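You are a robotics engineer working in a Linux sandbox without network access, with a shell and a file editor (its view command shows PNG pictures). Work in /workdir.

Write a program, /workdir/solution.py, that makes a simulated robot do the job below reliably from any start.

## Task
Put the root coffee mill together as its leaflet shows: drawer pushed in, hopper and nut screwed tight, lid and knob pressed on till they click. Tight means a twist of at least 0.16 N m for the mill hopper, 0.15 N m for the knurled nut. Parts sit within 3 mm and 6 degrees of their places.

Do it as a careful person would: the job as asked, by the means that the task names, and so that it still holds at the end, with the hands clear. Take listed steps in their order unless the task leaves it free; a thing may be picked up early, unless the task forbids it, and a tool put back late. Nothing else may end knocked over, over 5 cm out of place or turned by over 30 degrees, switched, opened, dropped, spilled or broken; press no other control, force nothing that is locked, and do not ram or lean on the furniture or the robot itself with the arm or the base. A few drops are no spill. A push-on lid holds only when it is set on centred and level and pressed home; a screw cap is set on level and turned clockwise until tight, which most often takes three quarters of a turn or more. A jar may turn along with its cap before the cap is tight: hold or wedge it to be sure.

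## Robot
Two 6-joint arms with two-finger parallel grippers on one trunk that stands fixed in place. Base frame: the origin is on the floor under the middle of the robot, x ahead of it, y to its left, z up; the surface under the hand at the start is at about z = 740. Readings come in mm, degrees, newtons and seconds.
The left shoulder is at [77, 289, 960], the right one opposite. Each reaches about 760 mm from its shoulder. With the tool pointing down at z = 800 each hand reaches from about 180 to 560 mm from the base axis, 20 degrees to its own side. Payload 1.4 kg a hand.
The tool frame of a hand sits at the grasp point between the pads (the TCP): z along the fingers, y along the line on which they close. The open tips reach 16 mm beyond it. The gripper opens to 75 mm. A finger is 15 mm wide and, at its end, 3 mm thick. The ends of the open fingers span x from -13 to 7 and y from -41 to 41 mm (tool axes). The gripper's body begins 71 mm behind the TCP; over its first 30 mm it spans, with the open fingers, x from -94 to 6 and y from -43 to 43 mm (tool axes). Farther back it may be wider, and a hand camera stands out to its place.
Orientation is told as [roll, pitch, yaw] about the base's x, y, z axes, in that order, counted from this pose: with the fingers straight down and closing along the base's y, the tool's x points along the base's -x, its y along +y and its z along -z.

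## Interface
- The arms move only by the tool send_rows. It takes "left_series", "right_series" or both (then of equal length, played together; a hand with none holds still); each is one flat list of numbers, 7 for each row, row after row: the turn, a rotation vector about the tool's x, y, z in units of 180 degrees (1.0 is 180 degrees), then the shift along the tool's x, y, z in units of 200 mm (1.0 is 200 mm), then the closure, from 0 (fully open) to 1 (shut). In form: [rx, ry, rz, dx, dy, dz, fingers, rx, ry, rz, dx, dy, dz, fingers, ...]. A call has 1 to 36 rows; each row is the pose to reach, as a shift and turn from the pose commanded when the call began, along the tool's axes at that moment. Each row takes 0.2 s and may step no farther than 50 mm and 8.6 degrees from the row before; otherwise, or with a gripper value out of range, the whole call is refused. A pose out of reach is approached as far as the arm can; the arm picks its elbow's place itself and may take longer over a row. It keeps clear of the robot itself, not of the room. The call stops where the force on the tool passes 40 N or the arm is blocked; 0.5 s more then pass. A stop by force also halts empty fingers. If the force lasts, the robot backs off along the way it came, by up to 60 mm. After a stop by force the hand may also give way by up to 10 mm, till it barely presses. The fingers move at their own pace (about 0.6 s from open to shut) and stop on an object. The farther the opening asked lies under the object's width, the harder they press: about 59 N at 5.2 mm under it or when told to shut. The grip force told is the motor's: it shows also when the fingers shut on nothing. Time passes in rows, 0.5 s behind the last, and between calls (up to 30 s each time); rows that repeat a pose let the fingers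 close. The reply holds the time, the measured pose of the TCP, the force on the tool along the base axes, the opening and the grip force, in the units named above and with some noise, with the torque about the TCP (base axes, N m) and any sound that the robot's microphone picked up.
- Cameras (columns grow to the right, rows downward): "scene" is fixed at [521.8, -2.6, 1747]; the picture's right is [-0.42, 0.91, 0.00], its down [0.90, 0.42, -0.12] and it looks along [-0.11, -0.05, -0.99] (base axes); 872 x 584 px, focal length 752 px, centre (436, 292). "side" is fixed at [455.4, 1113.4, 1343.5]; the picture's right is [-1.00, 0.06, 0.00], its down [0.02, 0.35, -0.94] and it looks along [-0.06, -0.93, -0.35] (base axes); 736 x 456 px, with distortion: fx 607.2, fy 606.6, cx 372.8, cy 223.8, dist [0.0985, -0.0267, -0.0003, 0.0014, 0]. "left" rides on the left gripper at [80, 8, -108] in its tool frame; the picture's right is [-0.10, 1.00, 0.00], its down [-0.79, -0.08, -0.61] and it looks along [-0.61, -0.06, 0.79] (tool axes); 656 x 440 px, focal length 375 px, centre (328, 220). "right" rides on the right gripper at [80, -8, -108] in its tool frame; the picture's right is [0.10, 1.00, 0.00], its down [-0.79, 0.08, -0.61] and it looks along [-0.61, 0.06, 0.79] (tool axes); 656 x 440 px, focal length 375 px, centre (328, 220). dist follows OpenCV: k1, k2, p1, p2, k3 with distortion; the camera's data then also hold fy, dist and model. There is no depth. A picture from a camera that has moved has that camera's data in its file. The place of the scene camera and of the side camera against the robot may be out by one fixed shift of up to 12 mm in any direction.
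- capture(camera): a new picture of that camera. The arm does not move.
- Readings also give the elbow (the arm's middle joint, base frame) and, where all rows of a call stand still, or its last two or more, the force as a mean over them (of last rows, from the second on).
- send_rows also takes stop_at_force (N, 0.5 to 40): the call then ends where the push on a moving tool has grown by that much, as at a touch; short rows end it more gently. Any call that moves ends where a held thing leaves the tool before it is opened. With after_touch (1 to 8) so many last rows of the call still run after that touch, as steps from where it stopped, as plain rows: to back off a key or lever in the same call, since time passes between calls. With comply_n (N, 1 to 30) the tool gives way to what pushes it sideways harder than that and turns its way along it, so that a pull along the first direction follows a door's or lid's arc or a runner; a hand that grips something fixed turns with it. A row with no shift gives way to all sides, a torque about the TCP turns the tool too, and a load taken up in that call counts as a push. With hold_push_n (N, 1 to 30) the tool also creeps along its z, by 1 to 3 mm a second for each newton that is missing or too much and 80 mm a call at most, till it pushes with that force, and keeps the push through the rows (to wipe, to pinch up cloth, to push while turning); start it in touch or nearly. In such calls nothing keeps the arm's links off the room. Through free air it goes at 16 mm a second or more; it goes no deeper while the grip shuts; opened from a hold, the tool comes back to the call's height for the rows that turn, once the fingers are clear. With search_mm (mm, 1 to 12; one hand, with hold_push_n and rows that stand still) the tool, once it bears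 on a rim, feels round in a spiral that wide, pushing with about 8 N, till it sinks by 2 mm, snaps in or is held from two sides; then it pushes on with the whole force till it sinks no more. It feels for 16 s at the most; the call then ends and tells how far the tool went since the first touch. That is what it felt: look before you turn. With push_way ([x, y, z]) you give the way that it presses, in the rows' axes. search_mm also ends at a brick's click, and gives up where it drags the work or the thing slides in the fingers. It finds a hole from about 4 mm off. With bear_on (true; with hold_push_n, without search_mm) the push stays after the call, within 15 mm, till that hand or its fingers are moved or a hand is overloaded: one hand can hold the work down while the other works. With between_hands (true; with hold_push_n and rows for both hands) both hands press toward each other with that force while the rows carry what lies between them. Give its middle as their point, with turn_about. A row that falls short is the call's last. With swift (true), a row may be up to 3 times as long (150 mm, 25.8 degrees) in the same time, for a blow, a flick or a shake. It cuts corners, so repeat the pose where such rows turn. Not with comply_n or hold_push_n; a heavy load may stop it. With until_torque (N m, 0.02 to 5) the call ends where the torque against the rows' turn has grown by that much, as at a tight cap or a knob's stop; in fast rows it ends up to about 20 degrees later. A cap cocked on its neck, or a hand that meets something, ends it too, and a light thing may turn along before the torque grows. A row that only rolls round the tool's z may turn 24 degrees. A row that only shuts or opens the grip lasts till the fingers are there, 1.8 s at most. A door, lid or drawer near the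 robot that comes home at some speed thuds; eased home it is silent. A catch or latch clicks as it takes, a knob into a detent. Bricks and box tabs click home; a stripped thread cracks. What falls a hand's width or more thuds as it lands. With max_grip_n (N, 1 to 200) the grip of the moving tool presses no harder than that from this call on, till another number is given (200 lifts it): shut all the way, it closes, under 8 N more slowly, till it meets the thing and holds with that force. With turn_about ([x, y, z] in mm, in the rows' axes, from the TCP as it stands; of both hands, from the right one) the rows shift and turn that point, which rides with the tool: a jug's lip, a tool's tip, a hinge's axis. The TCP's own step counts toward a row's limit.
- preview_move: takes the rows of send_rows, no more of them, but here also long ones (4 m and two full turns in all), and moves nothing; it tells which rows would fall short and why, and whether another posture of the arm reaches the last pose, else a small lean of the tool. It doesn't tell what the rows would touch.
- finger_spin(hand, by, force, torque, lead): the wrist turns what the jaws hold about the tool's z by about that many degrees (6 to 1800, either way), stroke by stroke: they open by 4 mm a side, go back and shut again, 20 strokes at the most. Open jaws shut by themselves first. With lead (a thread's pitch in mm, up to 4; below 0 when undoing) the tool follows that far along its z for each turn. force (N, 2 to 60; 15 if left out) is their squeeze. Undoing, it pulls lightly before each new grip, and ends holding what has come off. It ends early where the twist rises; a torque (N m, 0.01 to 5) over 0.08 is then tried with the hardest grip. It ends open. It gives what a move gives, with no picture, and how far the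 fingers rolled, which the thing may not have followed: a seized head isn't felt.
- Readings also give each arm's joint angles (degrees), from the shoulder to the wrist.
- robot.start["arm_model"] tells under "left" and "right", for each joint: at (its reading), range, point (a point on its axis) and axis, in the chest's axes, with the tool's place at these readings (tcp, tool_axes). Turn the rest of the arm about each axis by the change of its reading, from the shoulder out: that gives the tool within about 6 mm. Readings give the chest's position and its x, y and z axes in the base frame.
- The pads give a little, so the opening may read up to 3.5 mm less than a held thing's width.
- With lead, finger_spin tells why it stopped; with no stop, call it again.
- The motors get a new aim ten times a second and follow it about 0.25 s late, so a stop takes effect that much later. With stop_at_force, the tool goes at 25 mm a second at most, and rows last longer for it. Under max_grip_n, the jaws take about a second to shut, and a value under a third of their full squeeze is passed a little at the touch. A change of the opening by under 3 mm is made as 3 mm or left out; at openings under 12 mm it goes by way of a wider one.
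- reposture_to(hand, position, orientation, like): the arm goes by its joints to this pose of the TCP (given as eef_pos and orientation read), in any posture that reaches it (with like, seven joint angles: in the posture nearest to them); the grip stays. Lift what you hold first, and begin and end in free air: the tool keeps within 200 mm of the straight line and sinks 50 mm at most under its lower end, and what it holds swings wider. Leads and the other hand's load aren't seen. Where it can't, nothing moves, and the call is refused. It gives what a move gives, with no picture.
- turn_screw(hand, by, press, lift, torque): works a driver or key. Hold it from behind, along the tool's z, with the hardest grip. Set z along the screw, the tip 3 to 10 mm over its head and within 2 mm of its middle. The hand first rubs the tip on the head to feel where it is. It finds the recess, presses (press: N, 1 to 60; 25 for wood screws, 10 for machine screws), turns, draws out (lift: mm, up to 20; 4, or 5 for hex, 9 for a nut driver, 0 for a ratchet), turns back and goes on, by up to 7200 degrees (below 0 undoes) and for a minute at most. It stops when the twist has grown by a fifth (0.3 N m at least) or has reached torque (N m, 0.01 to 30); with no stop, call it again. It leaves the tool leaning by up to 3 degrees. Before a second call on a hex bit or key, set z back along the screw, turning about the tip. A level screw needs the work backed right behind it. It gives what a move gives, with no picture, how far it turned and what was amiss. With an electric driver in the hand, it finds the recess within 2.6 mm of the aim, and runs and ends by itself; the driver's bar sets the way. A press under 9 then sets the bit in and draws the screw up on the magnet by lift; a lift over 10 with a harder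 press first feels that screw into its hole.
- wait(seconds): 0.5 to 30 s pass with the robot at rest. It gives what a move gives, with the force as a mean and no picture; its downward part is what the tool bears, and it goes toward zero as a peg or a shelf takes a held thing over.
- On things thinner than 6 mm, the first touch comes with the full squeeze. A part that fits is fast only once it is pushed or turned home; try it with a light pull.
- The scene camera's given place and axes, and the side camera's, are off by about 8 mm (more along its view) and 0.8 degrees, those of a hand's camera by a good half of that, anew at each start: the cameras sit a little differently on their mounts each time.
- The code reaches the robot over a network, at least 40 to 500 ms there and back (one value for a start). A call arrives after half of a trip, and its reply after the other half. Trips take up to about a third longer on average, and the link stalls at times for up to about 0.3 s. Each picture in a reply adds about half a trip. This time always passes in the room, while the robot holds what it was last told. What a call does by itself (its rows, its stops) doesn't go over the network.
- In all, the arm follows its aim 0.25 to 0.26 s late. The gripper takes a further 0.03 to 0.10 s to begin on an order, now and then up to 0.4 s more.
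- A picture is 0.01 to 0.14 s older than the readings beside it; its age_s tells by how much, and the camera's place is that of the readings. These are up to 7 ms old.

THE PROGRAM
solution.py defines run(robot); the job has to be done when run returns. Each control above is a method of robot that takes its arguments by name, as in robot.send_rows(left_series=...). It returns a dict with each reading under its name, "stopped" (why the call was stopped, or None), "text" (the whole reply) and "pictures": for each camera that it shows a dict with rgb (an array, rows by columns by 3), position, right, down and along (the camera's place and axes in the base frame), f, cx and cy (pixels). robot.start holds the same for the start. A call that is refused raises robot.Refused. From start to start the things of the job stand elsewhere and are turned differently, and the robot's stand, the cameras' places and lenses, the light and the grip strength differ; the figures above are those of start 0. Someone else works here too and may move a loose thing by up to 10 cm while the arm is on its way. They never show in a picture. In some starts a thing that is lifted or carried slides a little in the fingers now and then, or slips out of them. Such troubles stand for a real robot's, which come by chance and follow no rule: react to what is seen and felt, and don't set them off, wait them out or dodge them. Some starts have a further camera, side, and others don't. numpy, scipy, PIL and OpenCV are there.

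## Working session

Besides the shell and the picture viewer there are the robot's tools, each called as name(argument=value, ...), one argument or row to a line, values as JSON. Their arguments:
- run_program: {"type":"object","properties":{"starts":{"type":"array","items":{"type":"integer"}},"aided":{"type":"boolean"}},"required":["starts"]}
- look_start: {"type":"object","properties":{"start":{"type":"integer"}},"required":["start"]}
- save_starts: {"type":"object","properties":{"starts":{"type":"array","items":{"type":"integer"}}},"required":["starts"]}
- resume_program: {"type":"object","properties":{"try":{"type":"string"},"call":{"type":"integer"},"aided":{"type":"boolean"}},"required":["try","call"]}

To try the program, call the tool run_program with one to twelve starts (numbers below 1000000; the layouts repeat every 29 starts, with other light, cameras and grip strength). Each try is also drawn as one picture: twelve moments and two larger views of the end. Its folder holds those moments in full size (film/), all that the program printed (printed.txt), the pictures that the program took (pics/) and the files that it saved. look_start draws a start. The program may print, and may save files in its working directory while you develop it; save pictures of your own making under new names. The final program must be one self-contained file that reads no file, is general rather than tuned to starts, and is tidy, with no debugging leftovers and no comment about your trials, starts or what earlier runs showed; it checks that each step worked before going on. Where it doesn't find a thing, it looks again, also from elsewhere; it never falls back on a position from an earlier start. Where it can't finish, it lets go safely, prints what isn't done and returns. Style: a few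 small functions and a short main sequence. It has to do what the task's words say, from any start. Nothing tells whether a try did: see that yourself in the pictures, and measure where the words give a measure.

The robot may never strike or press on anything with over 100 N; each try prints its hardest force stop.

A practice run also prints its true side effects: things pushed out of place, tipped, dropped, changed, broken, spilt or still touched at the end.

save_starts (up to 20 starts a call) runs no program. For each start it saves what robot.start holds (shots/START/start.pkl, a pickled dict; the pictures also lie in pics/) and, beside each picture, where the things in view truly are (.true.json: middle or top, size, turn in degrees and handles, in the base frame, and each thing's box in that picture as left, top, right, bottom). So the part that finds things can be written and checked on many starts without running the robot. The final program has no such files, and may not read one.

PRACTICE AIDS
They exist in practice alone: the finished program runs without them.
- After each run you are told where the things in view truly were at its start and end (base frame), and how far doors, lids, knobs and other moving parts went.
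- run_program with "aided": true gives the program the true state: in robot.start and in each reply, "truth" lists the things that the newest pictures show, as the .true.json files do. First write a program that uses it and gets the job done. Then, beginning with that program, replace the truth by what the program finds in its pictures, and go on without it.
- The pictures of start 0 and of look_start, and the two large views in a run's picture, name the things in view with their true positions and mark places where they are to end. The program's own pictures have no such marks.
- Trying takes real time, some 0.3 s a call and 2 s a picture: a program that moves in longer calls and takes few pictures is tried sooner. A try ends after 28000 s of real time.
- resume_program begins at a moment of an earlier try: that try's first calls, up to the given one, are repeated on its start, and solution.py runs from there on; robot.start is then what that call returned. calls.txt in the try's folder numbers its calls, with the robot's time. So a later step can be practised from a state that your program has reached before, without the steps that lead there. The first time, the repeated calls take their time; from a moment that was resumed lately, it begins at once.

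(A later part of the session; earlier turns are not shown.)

View /tmp/a.png

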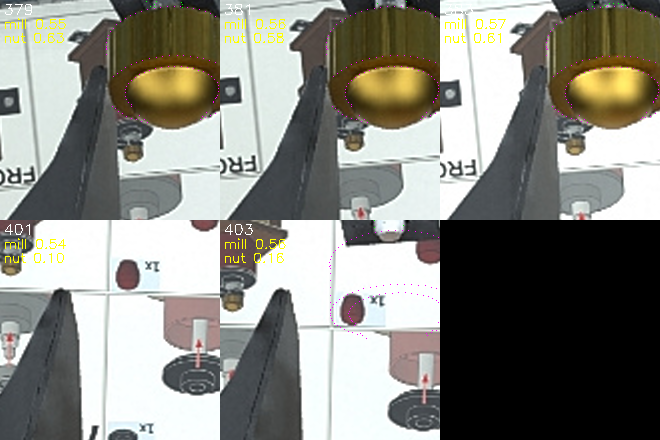

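```bash
cd /workdir; for d in runs/05[5-8]_*; do echo -n "$(basename $d) "; sed -n '/lower nut/,/tighten/p' $d/dbg.txt | grep "AT \[" | tail -1 | sed 's/ yaw.*//' | tr '\n' ' '; sed -n '/lower nut/,$p' $d/dbg.txt | grep -m1 "TWIST" | sed 's/.*TWIST/TW/; s/gap.*//' | tr '\n' ' ' | cut -c1-90 | tr '\n' ' '; sed -n '/lower nut/,$p' $d/dbg.txt | grep -m1 "SEEN nut" | sed 's/.*SEEN nut//; s/yaw.*//'; done
```

```text
055_start203 [414]    AT [  0.2   1.1 167.2] [ 0.2 -0.1] TW False T [5. 2. 3.] F [-1.5, -0.8, -2.4] lag [ 0.4  0.5 -0.8  0.7 -0.9  0.5]    [ -0.4  -0.3 167. ] [0.5 0.9] 
055_start206 [424]    AT [  0.2   0.1 166.6] [-0.3 -0.3] TW False T [ 4. -1. 10.] F [-3.7, -1.6, -2.2] lag [ 0.2  0.1 -0.2  0.3 -1.   0.8]    [  0.2   0.4 167.3] [ 0.4 -0.4] 
055_start208 055_start209 [372]    AT [  0.3   1.  166.8] [ 0.2 -0.5] TW False T [5. 2. 8.] F [-7.3, -5.3, -5.7] lag [ 0.4  0.5 -0.9  0.8 -1.   0.8]    [  0.3   0.5 167.3] [ 1.  -0.1] 
055_start210 [416]    AT [ -0.2   1.6 167.2] [ 0.6 -0.4] TW False T [ 6. -7.  7.] F [-9.0, -5.9, -5.1] lag [ 0.3  0.5 -1.   1.1 -0.9  0.7]    [ -0.5  -0.3 167.1] [ 0.3 -0. ] 
055_start211 [400]    AT [  0.5   0.1 166.5] [-0.2  0.3] TW False T [-11.  -6.   8.] F [-11.8, 7.5, -6.2] lag [ 0.2  0.4 -0.9  0.8 -0.8  0.3]    [  0.3   0.6 166.8] [ 1.2 -0.1] 
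055_start212 [422]    AT [  0.6   0.7 166.9] [ 0.3 -0.8] TW False T [8. 0. 6.] F [-6.2, -5.2, -4.4] lag [ 0.4  0.7 -1.3  1.2 -1.   0.7]    [  0.3   0.3 167. ] [ 1.1 -0.6] 
055_start216 [381]    AT [  0.6   0.3 167. ] [-0.  -0.2] TW False T [  6. -10.   9.] F [-8.0, -6.0, -5.8] lag [ 0.3  0.8 -1.3  1.  -0.8  0.3]    [  0.2   0.1 167.2] [ 0.3 -0.2] 
055_start217 [416]    AT [ -0.    0.3 167. ] [-0.1 -0.1] TW False T [ 6. -5. 11.] F [-9.1, -4.4, -5.9] lag [ 0.3  0.8 -1.4  1.1 -1.   1.1]    [ -0.3  -0.1 167. ] [-0.   0.2] 
055_start219 [389]    AT [  0.1   0.9 167.3] [ 0.2 -0.3] TW False T [ 7. -8.  7.] F [-6.2, -4.5, -3.6] lag [ 0.3  0.6 -1.   0.9 -1.1  0.9]    [ -0.4  -0.2 166.9] [0.5 0.8] 
055_start221 [416]    AT [ -0.2   0.7 167.1] [ 0.1 -0.5] TW False T [-7. -1.  6.] F [-6.8, -3.5, -4.7] lag [ 0.3  0.6 -1.   1.  -1.   0.7]    [  0.2   0.3 166.5] [ 1.  -0.6] 
055_start223 [449]    AT [  0.5   0.7 166.8] [ 0.3 -0.4] TW False T [ 6. -7.  8.] F [-7.9, -4.5, -5.5] lag [ 0.2  0.4 -0.6  0.5 -0.8  0.7]    [  0.2   0.6 167.5] [ 1.4 -0. ] 
056_start233 [386]    AT [  0.2  -0.4 166.7] [-0.1 -0.3] TW False T [ -3. -10.   4.] F [-11.0, 5.0, -5.8] lag [ 0.2  0.5 -0.5  0.4 -0.6  0.3]    [ -0.    0.3 166.9] [ 0.5 -0.3] 
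056_start236 [471]    AT [  1.4  -0.3 167.3] [-0.  -0.2] TW False T [ 4. -8. 10.] F [-12.2, 2.7, -6.5] lag [ 0.3  0.5 -0.5  0.2 -0.8  0.4]    [  0.2  -0.2 166.6] [ 0.5 -0.3] 
056_start237 056_start239 056_start242 [338]    AT [  0.7   0.4 166.4] [ 0.1 -0.5] TW False T [ 2. -8.  6.] F [1.6, -1.1, 0.4] lag [ 0.2 -0.1  0.   0.1 -0.4  0.8]    [  0.3  -0.3 166.2] [ 0.1 -0.7] 
056_start243 [341]    AT [ -0.2  -0.6 166.4] [-0.2  0.4] TW False T [ 6. -1. 11.] F [-3.6, -1.9, -2.3] lag [ 0.5  0.6 -0.7  0.7 -1.1  0.9]    [ -0.2   0.1 166.9] [0.  0.9] 
056_start244 [483]    AT [  0.6  -0.1 167. ] [-0.1 -0.1] TW False T [-5. -8.  8.] F [-10.4, 4.6, -5.5] lag [ 0.2  0.8 -1.5  1.6 -1.1  0.6]    [ -0.2  -0.1 167.2] [ 0.3 -0. ] 
056_start245 [515]    AT [  0.3   0.8 167.3] [ 0.4 -0.3] TW False T [  6. -12.   6.] F [-9.1, -7.2, -5.3] lag [ 0.3  0.6 -0.7  0.5 -0.7  0.4]    [  0.2   0.4 167.5] [1.4 0.5] 
056_start246 [432]    AT [ -0.1   0.6 166.9] [-0.1 -0.6] TW False T [  7. -13.   6.] F [-10.8, -4.6, -6.4] lag [ 0.1  0.8 -1.2  1.  -0.7  0.4]    [ -0.4  -0.2 167. ] [ 0.3 -0.1] 
056_start247 [360]    AT [  0.4   0.  166. ] [ 0.1 -0.1] TW False T [ 5. -2.  8.] F [1.4, -0.4, -1.3] lag [ 0.4 -0.1  0.   0.2 -1.2  0.7]    [ -0.1   0.1 166.3] [0.8 0.3] 
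056_start250 [389]    AT [  0.1  -0.1 166.9] [ 0.1 -0.6] TW False T [  8. -10.   4.] F [-7.1, -3.9, -5.1] lag [ 0.2  0.6 -1.   0.9 -0.7  0.4]    [  0.3   0.5 166.9] [ 1.3 -0.7] 
056_start266 [371]    AT [ -0.2   0.4 166.8] [ 0.  -0.1] TW False T [ 2. -1. 10.] F [-6.2, -3.3, -4.5] lag [ 0.3  0.2 -0.2  0.3 -1.3  1.1]    [ -0.3  -0.2 167.1] [0.4 0.5] 
057_start267 [480]    AT [  0.7   1.2 167.2] [ 0.1 -0.4] TW False T [ 5. -6.  6.] F [-3.4, -3.0, -3.4] lag [ 0.3  0.4 -0.7  0.6 -0.7  0.8]    [  0.3   0.4 167.5] [ 0.8 -0.3] 
057_start268 [474]    AT [ -0.4   0.8 167.1] [-0.6  0.2] TW False T [ 4. -6. 13.] F [-7.9, -4.6, -4.4] lag [ 0.2  0.3 -0.5  0.4 -0.8  0.5]    [ -0.4  -0.1 167. ] [-0.3  0.6] 
057_start269 [376]    AT [ -0.5   0.1 166.9] [-0.1  0.4] TW False T [-11.  -8.  13.] F [-12.0, 6.8, -6.0] lag [ 0.1  0.4 -0.9  0.7 -0.8  0.6]    [  0.3   0.5 167. ] [ 0.6 -0.1] 
057_start270 [423]    AT [  0.3   0.  166.7] [ 0.3 -0.6] TW False T [ 6. -3.  7.] F [-10.4, -5.9, -5.2] lag [ 0.3  0.6 -0.7  0.4 -0.8  0.6]    [  0.4   0.4 167. ] [ 0.9 -0.7] 
057_start274 [379]    AT [ -0.2   0.7 167. ] [ 0.2 -0.4] TW False T [-6. -5. 10.] F [-9.5, -5.1, -6.0] lag [ 0.2  0.8 -1.3  1.2 -1.   0.6]    [  0.2   0.3 166.9] [ 1.3 -0.3] 
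057_start275 [539]    AT [ -0.7  -0.1 167.1] [-0.1 -0.3] TW False T [-3. -1.  8.] F [-3.9, -3.2, -3.5] lag [ 0.2  0.6 -1.   0.8 -1.1  0.7]    [ -0.2  -0.1 167. ] [0.3 0. ] 
057_start277 [358]    AT [ -0.1   1.  167. ] [-0.1  0. ] TW False T [ 7. -2.  8.] F [-4.6, -3.5, -3.0] lag [ 0.4  0.4 -0.7  0.7 -1.   0.9]    [ -0.3  -0.1 166.9] [0.3 0.8] 
057_start279 [434]    AT [  0.1  -0.6 167.3] [ 0.2 -0.2] TW False T [  2. -14.   6.] F [-4.5, -2.9, -4.1] lag [ 0.2  0.6 -1.   0.9 -0.5  0.2]    [  0.1   0.4 167.4] [ 1.4 -0.2] 
057_start283 [534]    AT [ -0.8  -0.2 167.4] [-0.2  0. ] TW False T [-5. -6.  6.] F [-6.0, 1.8, -2.2] lag [ 0.2  0.6 -1.1  0.8 -0.9  0.4]    [ -0.2   0.  166.4] [0.1 0.4] 
057_start290 [403]    AT [  0.    0.9 167.5] [-0.1  0.1] TW False T [ 4. -3.  6.] F [-8.7, -4.6, -5.2] lag [ 0.4  0.7 -1.2  1.1 -1.1  0.7]    [ -0.3  -0.3 167. ] [0.3 0.8] 
057_start293 [408]    AT [  0.5   0.8 167. ] [-0.  -0.6] TW False T [ 8. -9.  9.] F [-3.3, -2.6, -3.2] lag [ 0.4  0.6 -1.1  1.  -1.1  0.9]    [  0.1   0.5 167.2] [ 1.1 -0.1] 
057_start295 [385]    AT [  0.4   0.5 166.6] [-0.  -0.4] TW False T [ 2. -3. 11.] F [-0.8, 0.1, -1.3] lag [ 0.4  0.1 -0.1  0.2 -1.2  0.7]    [ -0.3  -0.2 166.8] [0.6 0.2] 
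058_start291 [385]    AT [  0.6  -0.5 166.8] [-0.1 -0.1] TW False T [-3. -6.  5.] F [-9.8, 3.6, -4.9] lag [ 0.3  0.8 -1.3  1.  -0.8  0.4]    [ -0.1  -0.  167.1] [ 0.2 -0. ] 
058_start292 [432]    AT [  1.3  -0.5 167. ] [ 0.  -0.2] TW False T [-3. -2.  9.] F [-11.8, 3.2, -5.9] lag [ 0.3  0.4 -0.7  0.6 -0.9  0.3]    [  0.3   0.  166.9] [ 0.8 -0.3] 
058_start294 [383]    AT [ -0.6   1.3 168. ] [-0.3 -0.3] TW False T [7. 0. 7.] F [-4.9, 0.9, -1.1] lag [ 0.4  0.5 -0.1 -0.2 -0.8  0.3]    None
058_start300 [357]    AT [  0.4   0.  166.2] [ 0.3 -0.5] TW False T [-2. -6.  7.] F [0.8, -0.9, 0.0] lag [ 0.3 -0.1  0.1 -0.1 -0.5  0.7]    [  0.1  -0.2 166.4] [ 0.4 -0.4] 
058_start302 [447]    AT [  0.1  -0.2 166.9] [-0.3  0.1] TW False T [-6. -3.  5.] F [-3.1, 1.1, -3.2] lag [ 0.1  0.2 -0.6  0.7 -0.8  0.5]    [ -0.1  -0.2 166.9] [-0.2  0.2] 
058_start307 [396]    AT [  0.4   0.4 166.8] [-0.1  0.1] TW False T [ 5. -1. 12.] F [-0.2, -1.9, 0.2] lag [ 0.3  0.1 -0.2  0.3 -0.8  0.7]    [  0.7   0.1 166.1] [ 0.2 -0.3] 
058_start310 [488]    AT [  0.2   0.5 166.8] [-0.2  0.2] TW False T [-4. -1. 10.] F [-8.0, -4.4, -4.0] lag [ 0.3  0.8 -1.2  1.1 -0.9  1.3]    [ -0.    0.5 166.8] [1.1 0.3] 
058_start311 [369]    AT [  0.2  -0.4 167.3] [-0.2  0.2] TW False T [  5. -13.  10.] F [-5.0, -4.2, -4.0] lag [ 0.2  0.5 -0.7  0.6 -0.7  0.6]    [  0.1   0.2 167.4] [0.2 0.2] 
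058_start313 [544]    AT [  0.2  -0.  167.2] [ 0.3 -0.2] TW False T [  2. -10.  12.] F [-6.0, -4.7, -3.7] lag [ 0.3  0.7 -1.1  1.  -1.   0.7]    [  0.1   0.3 167.3] [0.7 0. ] 
058_start314 [348]    AT [ -0.1  -0.3 167.2] [-0.2  0.3] TW False T [-8. -8.  9.] F [-10.7, 8.0, -5.2] lag [ 0.2  0.7 -1.   0.7 -0.9  0.5]    [ -0.3  -0.3 167.3] [0.  0.6] 
058_start316 [400]    AT [  0.7   0.6 167. ] [-0.1 -0.1] TW False T [ 3. -1.  8.] F [-4.4, -3.1, -3.7] lag [ 0.3  0.6 -1.   0.9 -0.8  0.8]    [ -0.2  -0.1 167.2] [ 0.3 -0.1] 
058_start318 [382]    AT [  0.3   0.6 166.9] [-0. -0.] TW False T [ 0. -3. 10.] F [-3.4, -2.0, -2.0] lag [ 0.4  0.2 -0.4  0.4 -0.9  0.8]    [  0.2   0.2 167. ] [ 0.6 -0.2] 
```

```bash
cd /workdir; wc -l src/*.py; cat src/8_job.py
```

```text
   139 src/1_geometry.py
   213 src/2_shapes.py
   260 src/3_vision.py
   244 src/4_arm.py
   285 src/5_bench.py
   459 src/6_plan.py
   400 src/7_hands.py
   396 src/8_job.py
  2396 total


# ---------------------------------------------------------------- the steps of the job

# Heights over the table at which a part can catch on its way down, and last the one at which it rests.
LEDGES = {'spindle': (80, 64.2), 'burr': (88, 82), 'hopper': (86.5,), 'lid': (163, 154.9, 148.8, 126.5),
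          'spacer': (167.7, 159.6, 153.5, 142.7), 'crank': (167.7, 159.6, 152.8), 'nut': (167,), 'knob': (178.5, 164.5)}
# Where to try next when it has caught: along and across the line of sight, and turned.
SEEKING = [(0, 0, 0), (0, 0, 0), (1, 0, 5), (-1, 0, -5), (0, 1, 0), (0, -1, 0), (2, 0, 10), (-2, 0, -10),
           (1, 1, 5), (-1, -1, -5), (1, -1, 0), (-1, 1, 0)]
SPINDLE_TOP = [Round('steel', (80, 89.3), (6, 6), 't')] + SHAPES['spindle'][3:]
SNUG, TIGHT = 0.2, 0.26    # N m beyond the wrist's own friction
SQUEEZE = {'hopper': 20, 'nut': 200}


def at_height(pose, height):
    return shift(z=TABLE + height - pose[2, 3]) @ pose


def fetch(hands, name):
    """Takes a part and brings it before its seat, having set aside what is in the way."""
    for _ in range(12):
        hands.clear_doubts(name)
        carry = hands.planner.next_carry(name)
        hands.use(carry.arm)
        if not (hands.inspect(carry.name) and hands.descend(carry)):
            continue
        if not carry.hold.opening:
            hands.drag(carry)
            continue
        hands.take(carry)
        if carry.fits:
            return hands.carry_to(shift_by(hands.planner.seats(name)[1]) @ carry.goal)
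        hands.put_down(carry.goal)
    raise Trouble(f'the way for the {name} could not be cleared')


def sink(hands, aim, ledges):
    """Lowers the held part past ledge after ledge, leaning on it where it catches. Gives its height in the end."""
    for ledge in ledges:
        passed = ledge + 4 if ledge == ledges[-1] else ledge - 2.5
        height = (hands.arm.pose @ hands.in_hand)[2, 3] - TABLE
        if height > passed or ledge == ledges[-1]:
            hands.arm.move(at_height(aim, ledge - 5), hands.in_hand, speed=2.5, free=False)
            height = hands.locate()[2, 3]
        if height > passed:
            hands.arm.lean(-6 * UP, hands.in_hand)
            height = hands.locate()[2, 3]
        if height > passed:
            break
    return height


def lower(hands, name):
    """Lets the held part down onto its seat; where it catches, lifts it and tries a little aside."""
    arm, ledges, beyond = hands.arm, np.array(LEDGES[name]), 0.0

    def goal():
        return upright(*hands.bench.home(name)[:3, 3], yaw_of(hands.carry.goal))

    if name == 'knob':
        hands.see_fitted('crank')
    height = hands.locate()[2, 3]
    for level in (OVER_SPINDLE - 3, ledges[0] + 12):
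        if height > level + 2 and level > ledges[0] + 10:
            hands.line_up(at_height(goal(), level), (2.5, 5, 2))
    for along, across, turn in SEEKING:
        ledges = ledges[min((ledges > height + 2.5).sum(), len(ledges) - 1):]
        outside = ledges[0] == LEDGES[name][0]
        sight = goal()[:3, 3] - (arm.pose @ arm.mount)[:3, 3]
        step, turn = (1.7, 0) if outside else (0.9, turn * (name == 'crank'))
        aside = apply(spin('z', bearing(sight)), [(step * along - beyond, step * across, 0)])[0]
        aim = shift_by(aside) @ goal() @ spin('z', turn)
        hands.line_up(at_height(aim, ledges[0] + 7), (0.9, 4, 1.2), free=outside)
        height = sink(hands, aim, ledges)
        if height < min(ledges[-1] + 4, ledges[-2:].mean() if len(ledges) > 1 else np.inf):
            return
        if abs(height - LEDGES[name][0]) < 3.5:
            beyond = np.clip(0.7 * (height - ledges[0]) * norm(sight[:2]) / max(-sight[2], 50), -1.5, 1.5)
        arm.move(at_height(aim, ARRIVAL[name] if name == 'knob' else height + 7), hands.in_hand, speed=4)
        if name == 'knob':
            hands.see_fitted('crank')
            height = ARRIVAL[name]
    raise Trouble(f'the {name} does not go on')


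def leave(hands, name):
    """Lets a part go on the mill and lifts the hand off it."""
    if hands.held:
        pose = hands.bench.fitted[name] = hands.release()
        if name != 'drawer':
            pose[:2, 3] = hands.bench.home(name)[:2, 3]
    hands.arm.lift(35)


def check(hands, name):
    """Looks whether a part is home, from up to three places. A click counts unless the pictures gainsay it."""
    bench, home, seen = hands.bench, hands.bench.home(name), False
    target = home[:3, 3] + corners_of(SHAPES[name])[:, 2].max() * UP + (name == 'drawer') * 33 * home[:3, 0]
    for side in (None, 0, 40):
        if hands.see_fitted(name, None if side is None else hands.look_at(target, 160, [name], side)):
            seen, pose = True, bench.fitted[name]
            miss = abs(pose[2, 3] - home[2, 3]) - 1.5 if name in hands.clicked else norm(pose[:3, 3] - home[:3, 3])
            if miss < (2 if side is None else 2.5) and tilt_of(pose) < (12 if name == 'crank' else 5):
                if name != 'crank':
                    bench.fitted[name] = upright(*home[:3, 3], yaw_of(home if name == 'drawer' else pose))
                return
    if not seen and name in hands.clicked:
        return
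    if not seen and hands.seek(name):
        del bench.fitted[name]
    hands.clicked.discard(name)
    raise Trouble(f'the {name} is not home')


def reach(hands, name, tool, hold):
    """Brings the open hand around a part on the mill; tool is the TCP pose from its base, in the room's axes."""
    arm, fitted = hands.arm, hands.bench.fitted
    arm.set_gap(hold.opening)
    hands.travel(shift_by(fitted[name][:3, 3] + 25 * UP) @ tool)
    hands.see_fitted(name)
    arm.move(shift_by(fitted[name][:3, 3]) @ tool)
    hands.see_fitted(name)
    arm.settle(shift_by(fitted[name][:3, 3]) @ tool, (2, 2.5, 2))


def bring(hands, name):
    """Has a part in hand on its seat: fetches it, or takes hold again where an earlier go left it."""
    bench = hands.bench
    if name in bench.fitted:
        carry = hands.planner.regrip(name)
        hands.use(carry.arm)
        reach(hands, name, spin('z', yaw_of(carry.goal)) @ carry.tool, carry.hold)
        hands.hold(carry, upright(*bench.fitted[name][:3, 3], yaw_of(carry.goal)))
        del bench.fitted[name]
    else:
        fetch(hands, name)
    lower(hands, name)


def set_on(hands, name):
    bring(hands, name)
    leave(hands, name)
    check(hands, name)


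def read_square(hands, name):
    """Finds how the spindle's square is turned, from three sides."""
    pose, scores = hands.bench.fitted[name], 0
    hands.use(hands.planner.nearest_arm(pose[:3, 3]))
    options = pose @ yaws(90, 5)
    for side in (-45, 0, 45):
        view = hands.look_at(pose[:3, 3] + 93 * UP, 130, [name], side)
        fits = [fit(view, SPINDLE_TOP, option, spread(0.7, 0.7, 0.7, 0.05, 0.05, 1)) for option in options]
        scores += np.array([(found.support - 0.2) * found.count for found in fits])
    hands.bench.fitted[name] = options[np.argmax(2 * scores + np.roll(scores, 1) + np.roll(scores, -1))]


def set_crank(hands, name):
    if name not in hands.bench.fitted:
        read_square(hands, 'spindle')
    set_on(hands, name)


def press(hands, name):
    """Presses the held part down and eases off, harder each time; gives up where it yields without a click."""
    arm, clicks = hands.arm, hands.arm.clicks
    arm.relax()
    rest, place, newton, eased = arm.command, arm.pose @ hands.in_hand, arm.preload(-UP, hands.in_hand), 0
    for force in (4, 8, 14, 20, 25, 30, 35, 40, 45):
        forces, eased = np.interp(range(1, 29), (0, 17, 19, 28), (eased, force, force, min(force, 8))), min(force, 8)
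        if arm.play(rest + np.outer(forces, newton)):
            return
        if arm.clicks > clicks or norm(difference(arm.pose @ hands.in_hand, place)[:3]) > 11:
            break
    arm.play(np.linspace(arm.command, rest, 5)[1:])


def press_on(hands, name):
    """Sets a part on and presses it till it clicks."""
    if name not in hands.clicked:
        clicks = hands.arm.clicks
        bring(hands, name)
        if hands.arm.clicks == clicks:
            press(hands, name)
        if hands.arm.clicks == clicks:
            raise Trouble(f'the {name} does not click')
        hands.clicked.add(name)
        leave(hands, name)
    if name == 'knob':
        hands.see_crank()
    check(hands, name)


def enter(hands, goal):
    """Brings the drawer's back end into the mill; where it strikes the front, slides it to and fro there."""
    mill = hands.bench.mill
    goal = inv(mill) @ goal
    for up in (0.5, 0.5, 2.5, -1.5):
        hands.line_up(mill @ shift(52, 0, up) @ goal, (1.2, 1.5, 0.8))
        for across in (0, 3.5, -3.5, 7, -7):
            hands.arm.move(mill @ shift(36, across, up) @ goal, hands.in_hand, speed=3, free=False)
            if (hands.locate() - goal)[0, 3] < 41:
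                return
    raise Trouble('the drawer does not go in')


def push_home(hands, name):
    """Pushes the drawer with the fingertips; where it jams, lets go and pushes again."""
    bench, home, out = hands.bench, hands.bench.home(name), hands.bench.mill[:3, 0]
    (arm, tool), left = hands.planner.drawer_push(), (bench.fitted[name] - home)[:3, 3] @ out
    hands.use(arm)
    arm.set_gap(30)
    hands.travel(shift_by((left + 16) * out) @ tool)
    for _ in range(4):
        hands.see_mill(arm.look(), unsure=[name])
        arm.settle(shift_by((left + 12) * out) @ tool, (3, 3, 3))
        arm.move(shift_by(-2 * out) @ tool, speed=4, free=False)
        rest = arm.command
        arm.play(np.linspace(rest, rest + arm.preload(-7 * out, FINGERTIP), 7)[1:])
        miss = ((arm.pose - tool) @ FINGERTIP)[:3, 3]
        left = max(miss @ out, 0) + max(miss[2] - 5, 0)
        arm.play(np.linspace(arm.command, rest, 5)[1:])
        arm.move(shift_by((left + 22) * out) @ tool)
        bench.fitted[name] = shift_by(left * out) @ home
        if left < 3:
            return


def slide_in(hands, name):
    """Slides the drawer in as far as the grip allows, then pushes it home."""
    front = apply(hands.bench.mill, [(52, 0, 35)])[0]
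    if name in hands.bench.fitted:
        hands.see_fitted(name, hands.look_at(front, 170, [name]))
    else:
        fetch(hands, name)
        enter(hands, hands.carry.goal)
        hands.arm.move(shift(z=-1.5) @ hands.carry.goal, hands.in_hand, speed=5, free=False)
        hands.locate()
        leave(hands, name)
    push_home(hands, name)
    hands.travel(hands.planner.viewpoint(hands.arm, front, 170, [name]))
    check(hands, name)


def turning(hands, angle, step):
    """Commands that turn the hand about the spindle, bearing lightly down."""
    arm = hands.arm
    turns = hands.bench.about_axis(np.linspace(0, angle, int(abs(angle) / step) + 2)[1:])
    path = arm.joints_for(turns @ arm.pose)
    return path + sag(path) + arm.preload(-4 * UP)


def twist(hands, angle):
    """Turns what the fingers hold; tells whether its resistance ended the stroke."""
    aims = turning(hands, angle, 5)
    return bool(hands.arm.play([*aims, aims[-1] - hands.arm.preload(-4 * UP)], until_torque=SNUG))


def pull_tight(hands, angle, friction):
    """Turns on in small steps; tells whether the twist got high enough, three times in a row or once by far."""
    arm, twists, tight = hands.arm, [0, 0], False
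    for aim in turning(hands, angle, 3):
        stopped = arm.play([aim])
        twists.append(arm.twist - friction)
        tight = max(np.mean(twists[-3:]), twists[-1] - 0.08) > TIGHT
        if stopped or tight:
            break
    arm.relax()
    return tight


def tighten(hands, name, stroke):
    """Screws a cap down stroke by stroke, and pulls it tight once it resists."""
    arm, hold, bench, home = stroke.arm, HOLDS[name][0], hands.bench, hands.bench.home(name)
    snug, frictions = False, [0.12]
    hands.use(arm)
    reach(hands, name, spin('z', yaw_of(home)) @ stroke.tool, hold)
    for _ in range(int(4500 / stroke.angle)):
        hands.grip(name, hold, SQUEEZE[name])
        above = bench.fitted[name][2, 3] - home[2, 3]
        tight = snug and pull_tight(hands, -stroke.angle, np.median(frictions))
        snug = not snug and twist(hands, -stroke.angle) and above < 2.5
        if above > 2.5 and not arm.cut_short:
            frictions.append(arm.twist)
        arm.set_gap(hold.opening)
        if tight and above < 1.8:
            return leave(hands, name)
        if bench.guard:
            bench.guard.settle(stroke.stop, (5, 4, 4))
        grip = shift(z=max(above - 1.5, -0.5)) @ home @ stroke.tool
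        arm.move(grip, speed=30)
        if not hands.see_fitted(name):
            raise Trouble(f'the {name} is not seen')
        arm.settle(grip, (2.5, 2.3, 3))
    raise Trouble(f'the {name} does not screw down')


def start_thread(hands, name):
    """Sets a cap on and gives it its first part of a turn."""
    if name not in hands.bench.fitted:
        bring(hands, name)
        twist(hands, -FIRST_STROKE)
        leave(hands, name)


def screw_hopper(hands, name):
    start_thread(hands, name)
    tighten(hands, name, hands.planner.stroke(name))
    check(hands, name)


def screw_nut(hands, name):
    """The spindle turns along with the nut, so the other hand stops the crank meanwhile."""
    start_thread(hands, name)
    hands.see_crank()
    stroke = hands.planner.crank_stop()
    guard, stop = stroke.arm.other, stroke.stop
    hands.use(guard)
    guard.set_gap(0)
    hands.travel(shift(z=30) @ stop)
    hands.see_mill(guard.look(), unsure=[name])
    guard.move(stop)
    hands.see_mill(guard.look(), unsure=[name])
    guard.settle(stop, (3, 3, 3))
    hands.bench.guard = guard
    tighten(hands, name, stroke)
    check(hands, name)
    hands.withdraw()


def turn_crank(hands, direction):
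    """Turns the crank by the tight nut to a direction, counted from the leaflet's."""
    hold = HOLDS['nut'][0]
    for _ in range(10):
        angle = wrap(direction - hands.see_crank())
        if abs(angle) < 3:
            return
        stroke = hands.planner.stroke('nut')
        angle = np.clip(angle, -stroke.angle, stroke.angle)
        hands.use(stroke.arm)
        reach(hands, 'nut', spin('z', yaw_of(hands.bench.mill) - (stroke.angle + angle) / 2) @ stroke.tool, hold)
        hands.grip('nut', hold, SQUEEZE['nut'])
        twist(hands, angle)
        hands.arm.set_gap(hold.opening)
        leave(hands, 'nut')
    raise Trouble('the crank does not turn to its place')


def press_knob(hands, name):
    if name not in hands.bench.fitted:
        hands.clear_doubts(name)
        turn_crank(hands, hands.planner.handy_crank_direction())
    press_on(hands, name)


def aim_crank(hands, name):
    turn_crank(hands, 0)


STEPS = [(slide_in, 'drawer'), (set_on, 'spindle'), (set_on, 'burr'), (screw_hopper, 'hopper'), (press_on, 'lid'),
         (set_on, 'spacer'), (set_crank, 'crank'), (screw_nut, 'nut'), (press_knob, 'knob'), (aim_crank, 'crank')]


def attempt(hands, step, name):
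    """Does a step; after a trouble, or a fit or plan with no result, it recovers and tries again. True if done."""
    troubles = Counter()
    while sum(troubles.values()) < 20 and max(troubles.values(), default=0) < 7:
        try:
            if troubles:
                hands.recover()
            step(hands, name)
            return True
        except (Trouble, hands.robot.Refused, ValueError, LookupError) as trouble:
            print(f'Trouble with the {name}: {trouble}')
            troubles[str(trouble)] += 1
            hands.arm.mishaps.append(hands.arm.pose)
    return False


def let_go(hands, _):
    hands.recover()


def run(robot):
    try:
        hands = Hands(robot)
    except (Trouble, robot.Refused) as trouble:
        print('Nothing is done:', trouble)
        return
    left = list(STEPS)
    while left and attempt(hands, *left[0]):
        del left[0]
    if left:
        attempt(hands, let_go, 'hands')
    print('Not done: ' + ', '.join(dict.fromkeys(name for _, name in left)) if left else 'The mill is put together.')
```

```bash
cd /workdir; cat src/7_hands.py
```

```text
# ---------------------------------------------------------------- looking, taking and carrying

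PARK = {'left': np.array([75.0, -10, 95, 80, 0, 0]), 'right': np.array([-75.0, -10, 95, 80, 0, 0])}
FIXED = spread(0.05, 0.05, 0.05, 0.05, 0.05, 0.05)
FIRM_GRIP, SLID_GRIP = spread(1, 0.5, 1, 0.4, 1.3, 0.4), spread(3, 0.7, 3, 1, 5, 1.5)
ON_MILL = {'drawer': spread(4, 0.5, 0.5, 0.1, 0.1, 0.5), 'crank': spread(0.4, 0.4, 2, 1, 3, 3),
           'spindle': spread(0.5, 0.5, 3, 1, 1, 3), 'knob': spread(2, 2, 3, 1, 1, 0.01)}


class Hands:
    """Both arms at the bench; one works while the other is parked."""

    def __init__(self, robot):
        self.robot, self.arms = robot, [Arm(robot, side) for side in SHOULDER]
        self.arms[0].other, self.arms[1].other = self.arms[::-1]
        for arm in self.arms:
            arm.calibrate_camera()
            arm.follow([arm.raised(arm.pose, [1070 - arm.pose[2, 3]])[0], PARK[arm.side]], speed=40)
        self.arm, self.clicked = self.arms[0], set()
        self.held = self.carry = self.gripped = self.in_hand = self.origin = None
        overview = self.overview()
        self.bench = Bench(overview, find_mill([overview] + [View(robot.start['pictures'][side]) for side in SHOULDER]))
        self.planner = Planner(self.bench, self.arms)
        for arm in self.arms:
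            self.align(arm)

    def travel(self, goal, load=()):
        self.arm.follow(self.planner.route(self.arm, goal, load))

    def park(self):
        if abs(self.arm.q - PARK[self.arm.side]).max() > 8:
            self.travel(self.arm.pose_at(PARK[self.arm.side]))

    def use(self, arm):
        if arm is not self.arm and self.arm is not self.bench.guard:
            self.park()
        self.arm = arm

    def withdraw(self):
        """Parks the working arm, then the one that stands guard."""
        if self.bench.guard:
            self.use(self.bench.guard)
            self.bench.guard = None
        self.park()
        for arm in self.arms:
            if arm.closure > 0.9:
                arm.set_gap(40)

    def overview(self):
        return View(self.robot.capture(camera='scene')['pictures']['scene'])

    def survey(self):
        self.withdraw()
        self.bench.update(self.overview())

    def look_at(self, target, distance, without=(), side=0):
        """A view of a point with the hand camera; the mill, where it shows, corrects the arm's errors."""
        self.travel(self.planner.viewpoint(self.arm, target, distance, without, side))
        view = self.arm.look()
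        self.see_mill(view, unsure=without)
        return view

    def align(self, arm):
        """Lets an arm learn its errors from two views of the mill, and with them where the robot stands."""
        bench, seen = self.bench, 0
        self.use(arm)
        for distance, side in ((300, 0), (200, 0), (300, 30), (200, -30), (250, 60)):
            self.travel(self.planner.viewpoint(arm, bench.mill[:3, 3] + 60 * UP, distance, ['mill'], side))
            seen += self.see_mill_anew(arm.look())
            if seen == 2:
                bench.trunk = shift_by((arm.pose - forward(arm.side, arm.q))[:3, 3]) @ TRUNK_POSE
                return
        raise Trouble(f'the {arm.side} camera does not see the mill')

    def in_view(self, without):
        """What may hide things from the camera."""
        held = [(SHAPES[self.held], self.arm.pose @ self.in_hand)] if self.held else []
        return held + list(self.bench.things([*without, 'trunk', 'leaflet']).values())

    def see_mill(self, view, guess=None, unsure=()):
        """Corrects the arm's errors by the mill and those of its parts whose place is sure."""
        bench, turning = self.bench, ['knob'] if self.held == 'knob' else ['crank', 'knob']
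        sure = [name for name in bench.fitted if name not in (*unsure, *turning)]
        others = self.in_view(['mill', *sure])
        return self.arm.observe(view, bench.assembly(sure), bench.mill, FIXED, others, guess) is not None

    def see_mill_anew(self, view):
        """As see_mill, for an arm that may be far from where it is thought to be: the mill's colours lead to it."""
        mill, others = self.bench.mill, self.in_view(['mill'])
        guesses = [mill] + [likeness(view, MILL_BLOCK, mill @ spin('z', turn), 70, False)[1] for turn in (-6, 0, 6)]
        doubt = self.arm.doubt_of(mill) + FIXED
        return self.see_mill(view, max((fit(view, BODY, guess, doubt, others) for guess in guesses), key=merit).pose)

    def see_fitted(self, name, view=None):
        """Measures a part on the mill; tells whether it is seen there. The crank may have swung, the drawer stuck."""
        arm, bench = self.arm, self.bench
        if view is None:
            view = arm.look()
            self.see_mill(view, unsure=[name])
        shape, pose, others = SHAPES[name], bench.fitted[name], self.in_view([name])
        if name in KEYED:
            level = upright(*pose[:3, 3], yaw_of(pose))
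            turned = [level @ spin('z', turn) @ spin('y', dip) for turn in range(-12, 13, 3) for dip in (-7, 0, 7)]
            options = turned if name == 'crank' else bench.home(name) @ shift(np.arange(0, 37, 2))
            pose = max(options, key=lambda option: confirmed(view, shape, option, others))
        pose = arm.observe(view, shape, pose, ON_MILL.get(name, spread(0.6, 0.6, 3, 1, 1, 0.01)), others)
        if pose is not None:
            bench.fitted[name] = pose
        return pose is not None

    def see_crank(self):
        """Finds with the scene camera how far the crank is turned from the leaflet's direction."""
        bench, riders = self.bench, [name for name in ('crank', 'knob') if name in self.bench.fitted]
        self.withdraw()
        view, axis = self.overview(), shift_by(bench.home('crank')[:3, 3])
        mill = bench.assembly([name for name in bench.fitted if name not in riders])
        view.pose = bench.mill @ inv(fit(view, mill, bench.mill, spread(2, 2, 1, 0.3, 0.3, 1.5)).pose) @ view.pose
        shape = [Placed(SHAPES[name], inv(HOMES['crank']) @ HOMES[name]) for name in riders]
        others = self.in_view(riders)
        guesses, colours = axis @ yaws(360, 2), view.colours()
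        bar = view.pixels(apply(guesses, [(x, y, 7) for x in range(30, 60, 2) for y in (-3, 0, 3)]))
        iron = view.sample(colours['iron'] + colours['dark'], bar).mean(1)
        scores = iron * [confirmed(view, shape, pose, others) for pose in guesses]
        found = max((fit(view, shape, pose, spread(1, 1, 1, 0.5, 2, 2), others)
                     for pose in guesses[np.argsort(-scores)[:3]]), key=merit)
        if found.support < 0.2:
            raise Trouble('the crank is not seen')
        for name in riders:
            bench.fitted[name] = axis @ spin('z', yaw_of(found.pose)) if name == 'crank' else bench.home(name)
        return wrap(yaw_of(found.pose) - yaw_of(bench.mill @ HOMES['crank']))

    def see_part(self, name, view, radius=0):
        """Measures where a loose part is, seeking it first within the radius; tells whether it is there."""
        bench = self.bench
        shape, pose = SHAPES[name], bench.loose[name]
        in_block, colours = name == 'spindle' and stands(pose), STANDING[name] if stands(pose) else shape
        if in_block:
            shape, pose = BLOCK + [Placed(shape, IN_BLOCK)], upright(*pose[:2, 3], yaw=yaw_of(pose))
        others = self.in_view([name, 'block'] if in_block else [name])
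        if radius:
            turns = yaws(PERIOD.get(name) if stands(pose) else None) @ pose
            more = range(-45, 45, 15) if in_block else (0, 180) if len(turns) > 1 else ()
            guesses, middle = [pose], [middle_of(colours)]
            for score, match in search(view, colours, apply(pose, middle)[0], radius, turns)[:1]:
                options = np.array([pose] + [spin('z', turn) @ match for turn in more])
                guesses += list(resting(colours, apply(match, middle)[0], options)) * (score > 0.3)
            found = max((fit(view, shape, guess, on_table(name, guess, 4, 6), others) for guess in guesses), key=merit)
            if len(guesses) == 1 and (found.support < 0.42 or found.count < 60):
                return False
            pose = found.pose
        elif len(edges_in_view(view, shape, pose, others)) < 40:
            return True
        pose = self.arm.observe(view, shape, pose, on_table(name, pose, 3, 3), others)
        if pose is None or in_block and radius and not holds_spindle(view, pose):
            return False
        bench.put(name, pose)
        return True

    def inspect(self, name):
        """Looks at a loose part from near; tells whether it is about where it was thought to be."""
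        bench, before = self.bench, self.bench.loose[name]
        seen = self.see_part(name, self.look_at(centre(name, before) * (1, 1, 0) + (TABLE + 12) * UP, 190, [name]), 40)
        if not seen:
            self.arm.mishaps.append(self.arm.pose)
            self.survey()
            if bench.stayed(name, before):
                bench.doubtful.add(name)
        return seen and bench.stayed(name, before)

    def examine(self, name, guess):
        """Tells from two sides how a doubtful part lies near a guess; True if it is there."""
        bench, place = self.bench, centre(name, guess)
        bench.loose[name] = guess
        self.use(self.planner.nearest_arm(place))
        self.arm.set_gap(75)
        view = self.look_at(place, 190, [name], -30)
        if name == 'spindle' and stands(guess) and self.see_part(name, view, 40):
            return True
        found = bench.sightings(view, name, place, 40)
        if not found:
            return False
        place = centre(name, found[0])
        options = rank(name, view, likely_stances(name, view, place), self.in_view([name]), 9, name in bench.touched)[:10]
        bench.loose[name] = options[0][1]
        view = self.look_at(place, 190, [name], 30)
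        _, pose, support = rank(name, view, options, self.in_view([name]), 3, name in bench.touched)[0]
        colours = likeness(view, SHAPES[name], pose, 2)[0]
        if support < 0.22 or colours < 0.3 or support + colours < 0.7 or not bench.is_free(centre(name, pose)[None]):
            return False
        bench.put(name, pose)
        if name in KEYED and stands(pose):
            self.see_part(name, view, 40)    # tells its two ends apart
        return True

    def sweep(self, name):
        """Where a doubtful part may be: in the scene picture, at its last place, or as the hand cameras see the table."""
        bench, last = self.bench, self.bench.loose.get(name)
        self.survey()
        if last is not None:
            yield from bench.sightings(bench.overview, name, last[:2, 3], 130)
            yield last
        yield from bench.sightings(bench.overview, name, bench.mill[:2, 3], 440)
        places = bench.hiding_places((bench.mill if last is None else last)[:3, 3])
        for _ in range(8):
            target, places = places[0], places[norm(places - places[0], axis=1) > 40]
            bench.loose.pop(name, None)
            self.use(self.planner.nearest_arm(target))
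            with suppress(OutOfReach):
                view = self.look_at(target, 260)
                covered = hidden(places, view.pose[:3, 3], self.in_view([]))
                places = places[~view.sees(places) | covered | (norm(places - target, axis=1) > 130)]
                yield from bench.sightings(view, name, target, 130)
            if not len(places):
                return

    def seek(self, name):
        """Looks for a part on the table; tells whether it is found."""
        bench, tried = self.bench, []
        bench.doubtful.add(name)
        for guess in self.sweep(name):
            if all(norm(centre(name, guess) - place) > 15 for place in tried):
                tried.append(centre(name, guess))
                with suppress(OutOfReach):
                    if self.examine(name, guess):
                        return True
        bench.loose.pop(name, None)
        bench.doubtful.remove(name)
        return False

    def clear_doubts(self, needed):
        """Seeks the parts that have fallen, were moved or have not been seen."""
        bench = self.bench
        for name in sorted(bench.doubtful | {needed} - set(bench.loose)):
            self.seek(name)
        if needed not in bench.loose:
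            raise Trouble(f'the {needed} was not found')

    def fit_held(self, view, in_hand, slack):
        """Fits the held part; slack is how it may have moved, in tool axes."""
        follow = to_vector(inv(in_hand) @ np.array([from_vector(step) for step in np.eye(6)]) @ in_hand).T
        follow[5] *= self.held in KEYED
        doubt = follow @ slack @ follow.T + FIXED
        return fit(view, SHAPES[self.held], self.arm.pose @ in_hand, doubt, self.in_view([])[1:])

    def see_held(self, view, floor=TABLE):
        """Measures how the part sits in the fingers, where it may have slid or tipped, though not below a floor."""
        found, *fits = (self.fit_held(view, self.gripped, slack) for slack in (FIRM_GRIP, SLID_GRIP))
        if max(found.support, fits[0].support) < 0.45:
            drops = np.arange(3, min(corners_of(SHAPES[self.held])[:, 2].max() - self.carry.hold.tip, 45), 6)
            guesses = [shift(z=10) @ spin('y', tip) @ shift(z=-10) @ self.gripped @ shift(z=-drop)
                       for drop in drops for tip in (-10, 0, 10)]
            fits += [self.fit_held(view, guess, SLID_GRIP) for guess in guesses]
        slid = max((wide for wide in fits if wide.pose[2, 3] > floor - 3), key=lambda f: f.support, default=found)
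        if slid.support > max(found.support / 0.8, found.support + 0.8 / np.sqrt(slid.count + 1), 0.36):
            found, self.gripped = slid, inv(self.arm.pose) @ slid.pose
        if found.support < 0.27:
            raise Trouble(f'the {self.held} has shifted in the fingers')
        self.in_hand = inv(self.arm.pose) @ found.pose

    def grip(self, name, hold, force=200):
        self.arm.set_gap(0, max_grip_n=force)
        if not -5.5 < self.arm.gap - hold.width < (2.5 if hold.fits else 9):
            raise Trouble(f'the fingers missed the {name}')

    def hold(self, carry, pose):
        """Shuts the fingers on a part that is at this pose."""
        self.in_hand = self.gripped = inv(self.arm.pose) @ pose
        self.grip(carry.name, carry.hold)
        self.held, self.carry = carry.name, carry

    def descend(self, carry):
        """Lowers the hand to a part on the table by sight; tells whether the part is still there."""
        arm, bench, name = self.arm, self.bench, carry.name
        arm.set_gap(carry.hold.opening)
        tool = bench.loose[name] @ carry.tool
        above = np.clip(apply(bench.loose[name], corners_of(SHAPES[name]))[:, 2].max() - tool[2, 3] + 23, 20, 30)
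        clear = self.planner.headroom(arm, tool, above)
        self.travel(arm.pose_at(arm.raised(tool, [clear], 0)[0]))
        if clear > above:
            self.see_mill(arm.look())
            arm.lift(above, tool)
        for approach in (lambda goal: arm.move(shift(z=4) @ goal), lambda goal: arm.settle(goal, (1.5, 1.5, 1.5))):
            view = arm.look()
            self.see_mill(view)
            if not self.see_part(name, view):
                arm.lift(clear, tool)
                return False
            approach(bench.loose[name] @ carry.tool)
        bench.doubtful.add(name)
        bench.touched.add(name)
        return True

    def drag(self, carry):
        """Draws a ring along the table by its hole."""
        arm, loose = self.arm, self.bench.loose
        path = arm.joints_for(shift_by(np.linspace((0, 0, 0), (carry.goal - loose[carry.name])[:3, 3], 20)) @ arm.pose)
        path = np.vstack([path[[0] * 4], path])
        arm.play(path + sag(path) + arm.preload(-7 * UP) + arm.tremor(len(path)) / 2)
        loose[carry.name] = carry.goal
        arm.relax()
        arm.lift(self.planner.headroom(arm, arm.pose, 25))

    def take(self, carry):
        """Grips the part between the fingers and lifts it clear."""
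        arm, bench, name = self.arm, self.bench, carry.name
        self.origin = shift_by(carry.hold.aside * arm.pose[:3, 1] * (1, 1, 0)) @ bench.loose[name]
        self.hold(carry, self.origin)
        del bench.loose[name]
        bench.doubtful.remove(name)
        tool = arm.pose
        for _ in range(3):
            missing = self.origin[2, 3] + 25 - (arm.pose @ self.in_hand)[2, 3]
            if missing > 7:
                arm.lift((arm.pose - tool)[2, 3] + missing, tool)
                if carry.fits:
                    self.see_held(arm.look())
        clear = self.planner.headroom(arm, tool, 25)
        if clear > 25:
            arm.lift(max(clear, (arm.pose - tool)[2, 3]), tool)

    def carry_to(self, goal):
        goal, load = goal @ inv(self.in_hand), apply(self.in_hand, corners_of(SHAPES[self.held]))
        for pose in [*self.planner.stopovers(self.arm, goal, load), goal]:
            self.travel(pose, load)

    def locate(self):
        """Measures the held part against the mill and gives its pose in the mill's frame."""
        view = self.arm.look()
        self.see_mill(view)
        self.see_held(view, self.bench.home(self.held)[2, 3])
        return inv(self.bench.mill) @ self.arm.pose @ self.in_hand

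    def line_up(self, goal, within, free=True):
        """Brings the held part to a pose at the mill, by sight."""
        for _ in range(6 if free else 3):
            self.locate()
            if self.arm.is_at(goal, within, self.in_hand):
                break
            self.arm.move(goal, self.in_hand, free=free)

    def release(self):
        """Opens the fingers and tells where the part was left."""
        pose = self.arm.pose @ self.in_hand
        self.arm.relax()
        self.arm.set_gap(replace(self.carry.hold, aside=0).opening)
        self.held = None
        return pose

    def put_down(self, goal):
        """Leaves the held part on the table; if it was not upright, it has to be sought again."""
        name, arm, bench = self.held, self.arm, self.bench
        self.carry_to(shift(z=20) @ goal)
        with suppress(Trouble):
            arm.follow(arm.raised(goal @ inv(self.in_hand), np.linspace(16, -2, 5), 0), speed=8, free=False)
        bench.put(name, self.release())
        if tilt_of(goal) > 1 or not stands(self.origin):
            bench.doubtful.add(name)
        arm.lift(25)

    def put_back(self):
        """Returns the held part to where it was: upright if the hand has room for that, else as it sits in the fingers."""
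        name, origin = self.held, self.origin
        goals = origin @ twins(name if stands(origin) else 'drawer')
        if name != 'spindle':
            tipped = resting(SHAPES[name], centre(name, origin), goals @ self.carry.tool @ self.in_hand)
            goals = np.vstack([tipped, goals])
        cost = self.planner.rate_held(name, self.arm, self.carry.hold, goals @ inv(self.in_hand))
        self.put_down(goals[np.argmin(cost + tilt_of(goals) / 4)])

    def back_off(self, height):
        """Lifts the hand; where it hangs on something, it first draws it away from the trunk or its camera from the mill."""
        arm = self.arm
        try:
            arm.lift(height)
        except Trouble:
            away = ((arm.pose @ arm.mount) - self.bench.mill)[:3, 3] * (1, 1, 0)
            away = np.array([1, 0, 0]) if arm.pose[0, 3] < 270 else away
            arm.follow([arm.joints_for(shift_by(20 * away / norm(away)) @ arm.pose).clip(*arm.limits)], 8)
            arm.lift(height)

    def recover(self):
        """Puts back what is still held, withdraws and looks anew."""
        arm, bench, name = self.arm, self.bench, self.held
        pose = arm.pose @ self.in_hand if name else None
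        if name and arm.gap > 2:
            local = inv(bench.mill) @ pose
            if name == 'drawer' and local[0, 3] < 105 and abs(local[1, 3]) < 20 and local[2, 3] < 30:
                arm.move(shift(*(108 - local[0, 3]) * bench.mill[:3, 0]) @ arm.pose)
            self.back_off(max(ARRIVAL.get(name, OVER_SPINDLE) - local[2, 3], 5) if norm(local[:2, 3]) < 80 else 25)
            self.put_back()
        else:
            self.held = None
            arm.set_gap(max(min(arm.gap + 14, 75), 75 * (1 - arm.closure)))
            self.back_off(self.planner.headroom(arm, arm.pose, 30))
        if name:
            bench.loose.setdefault(name, resting(SHAPES[name], centre(name, pose), pose))
            bench.doubtful.add(name)
        self.survey()
```

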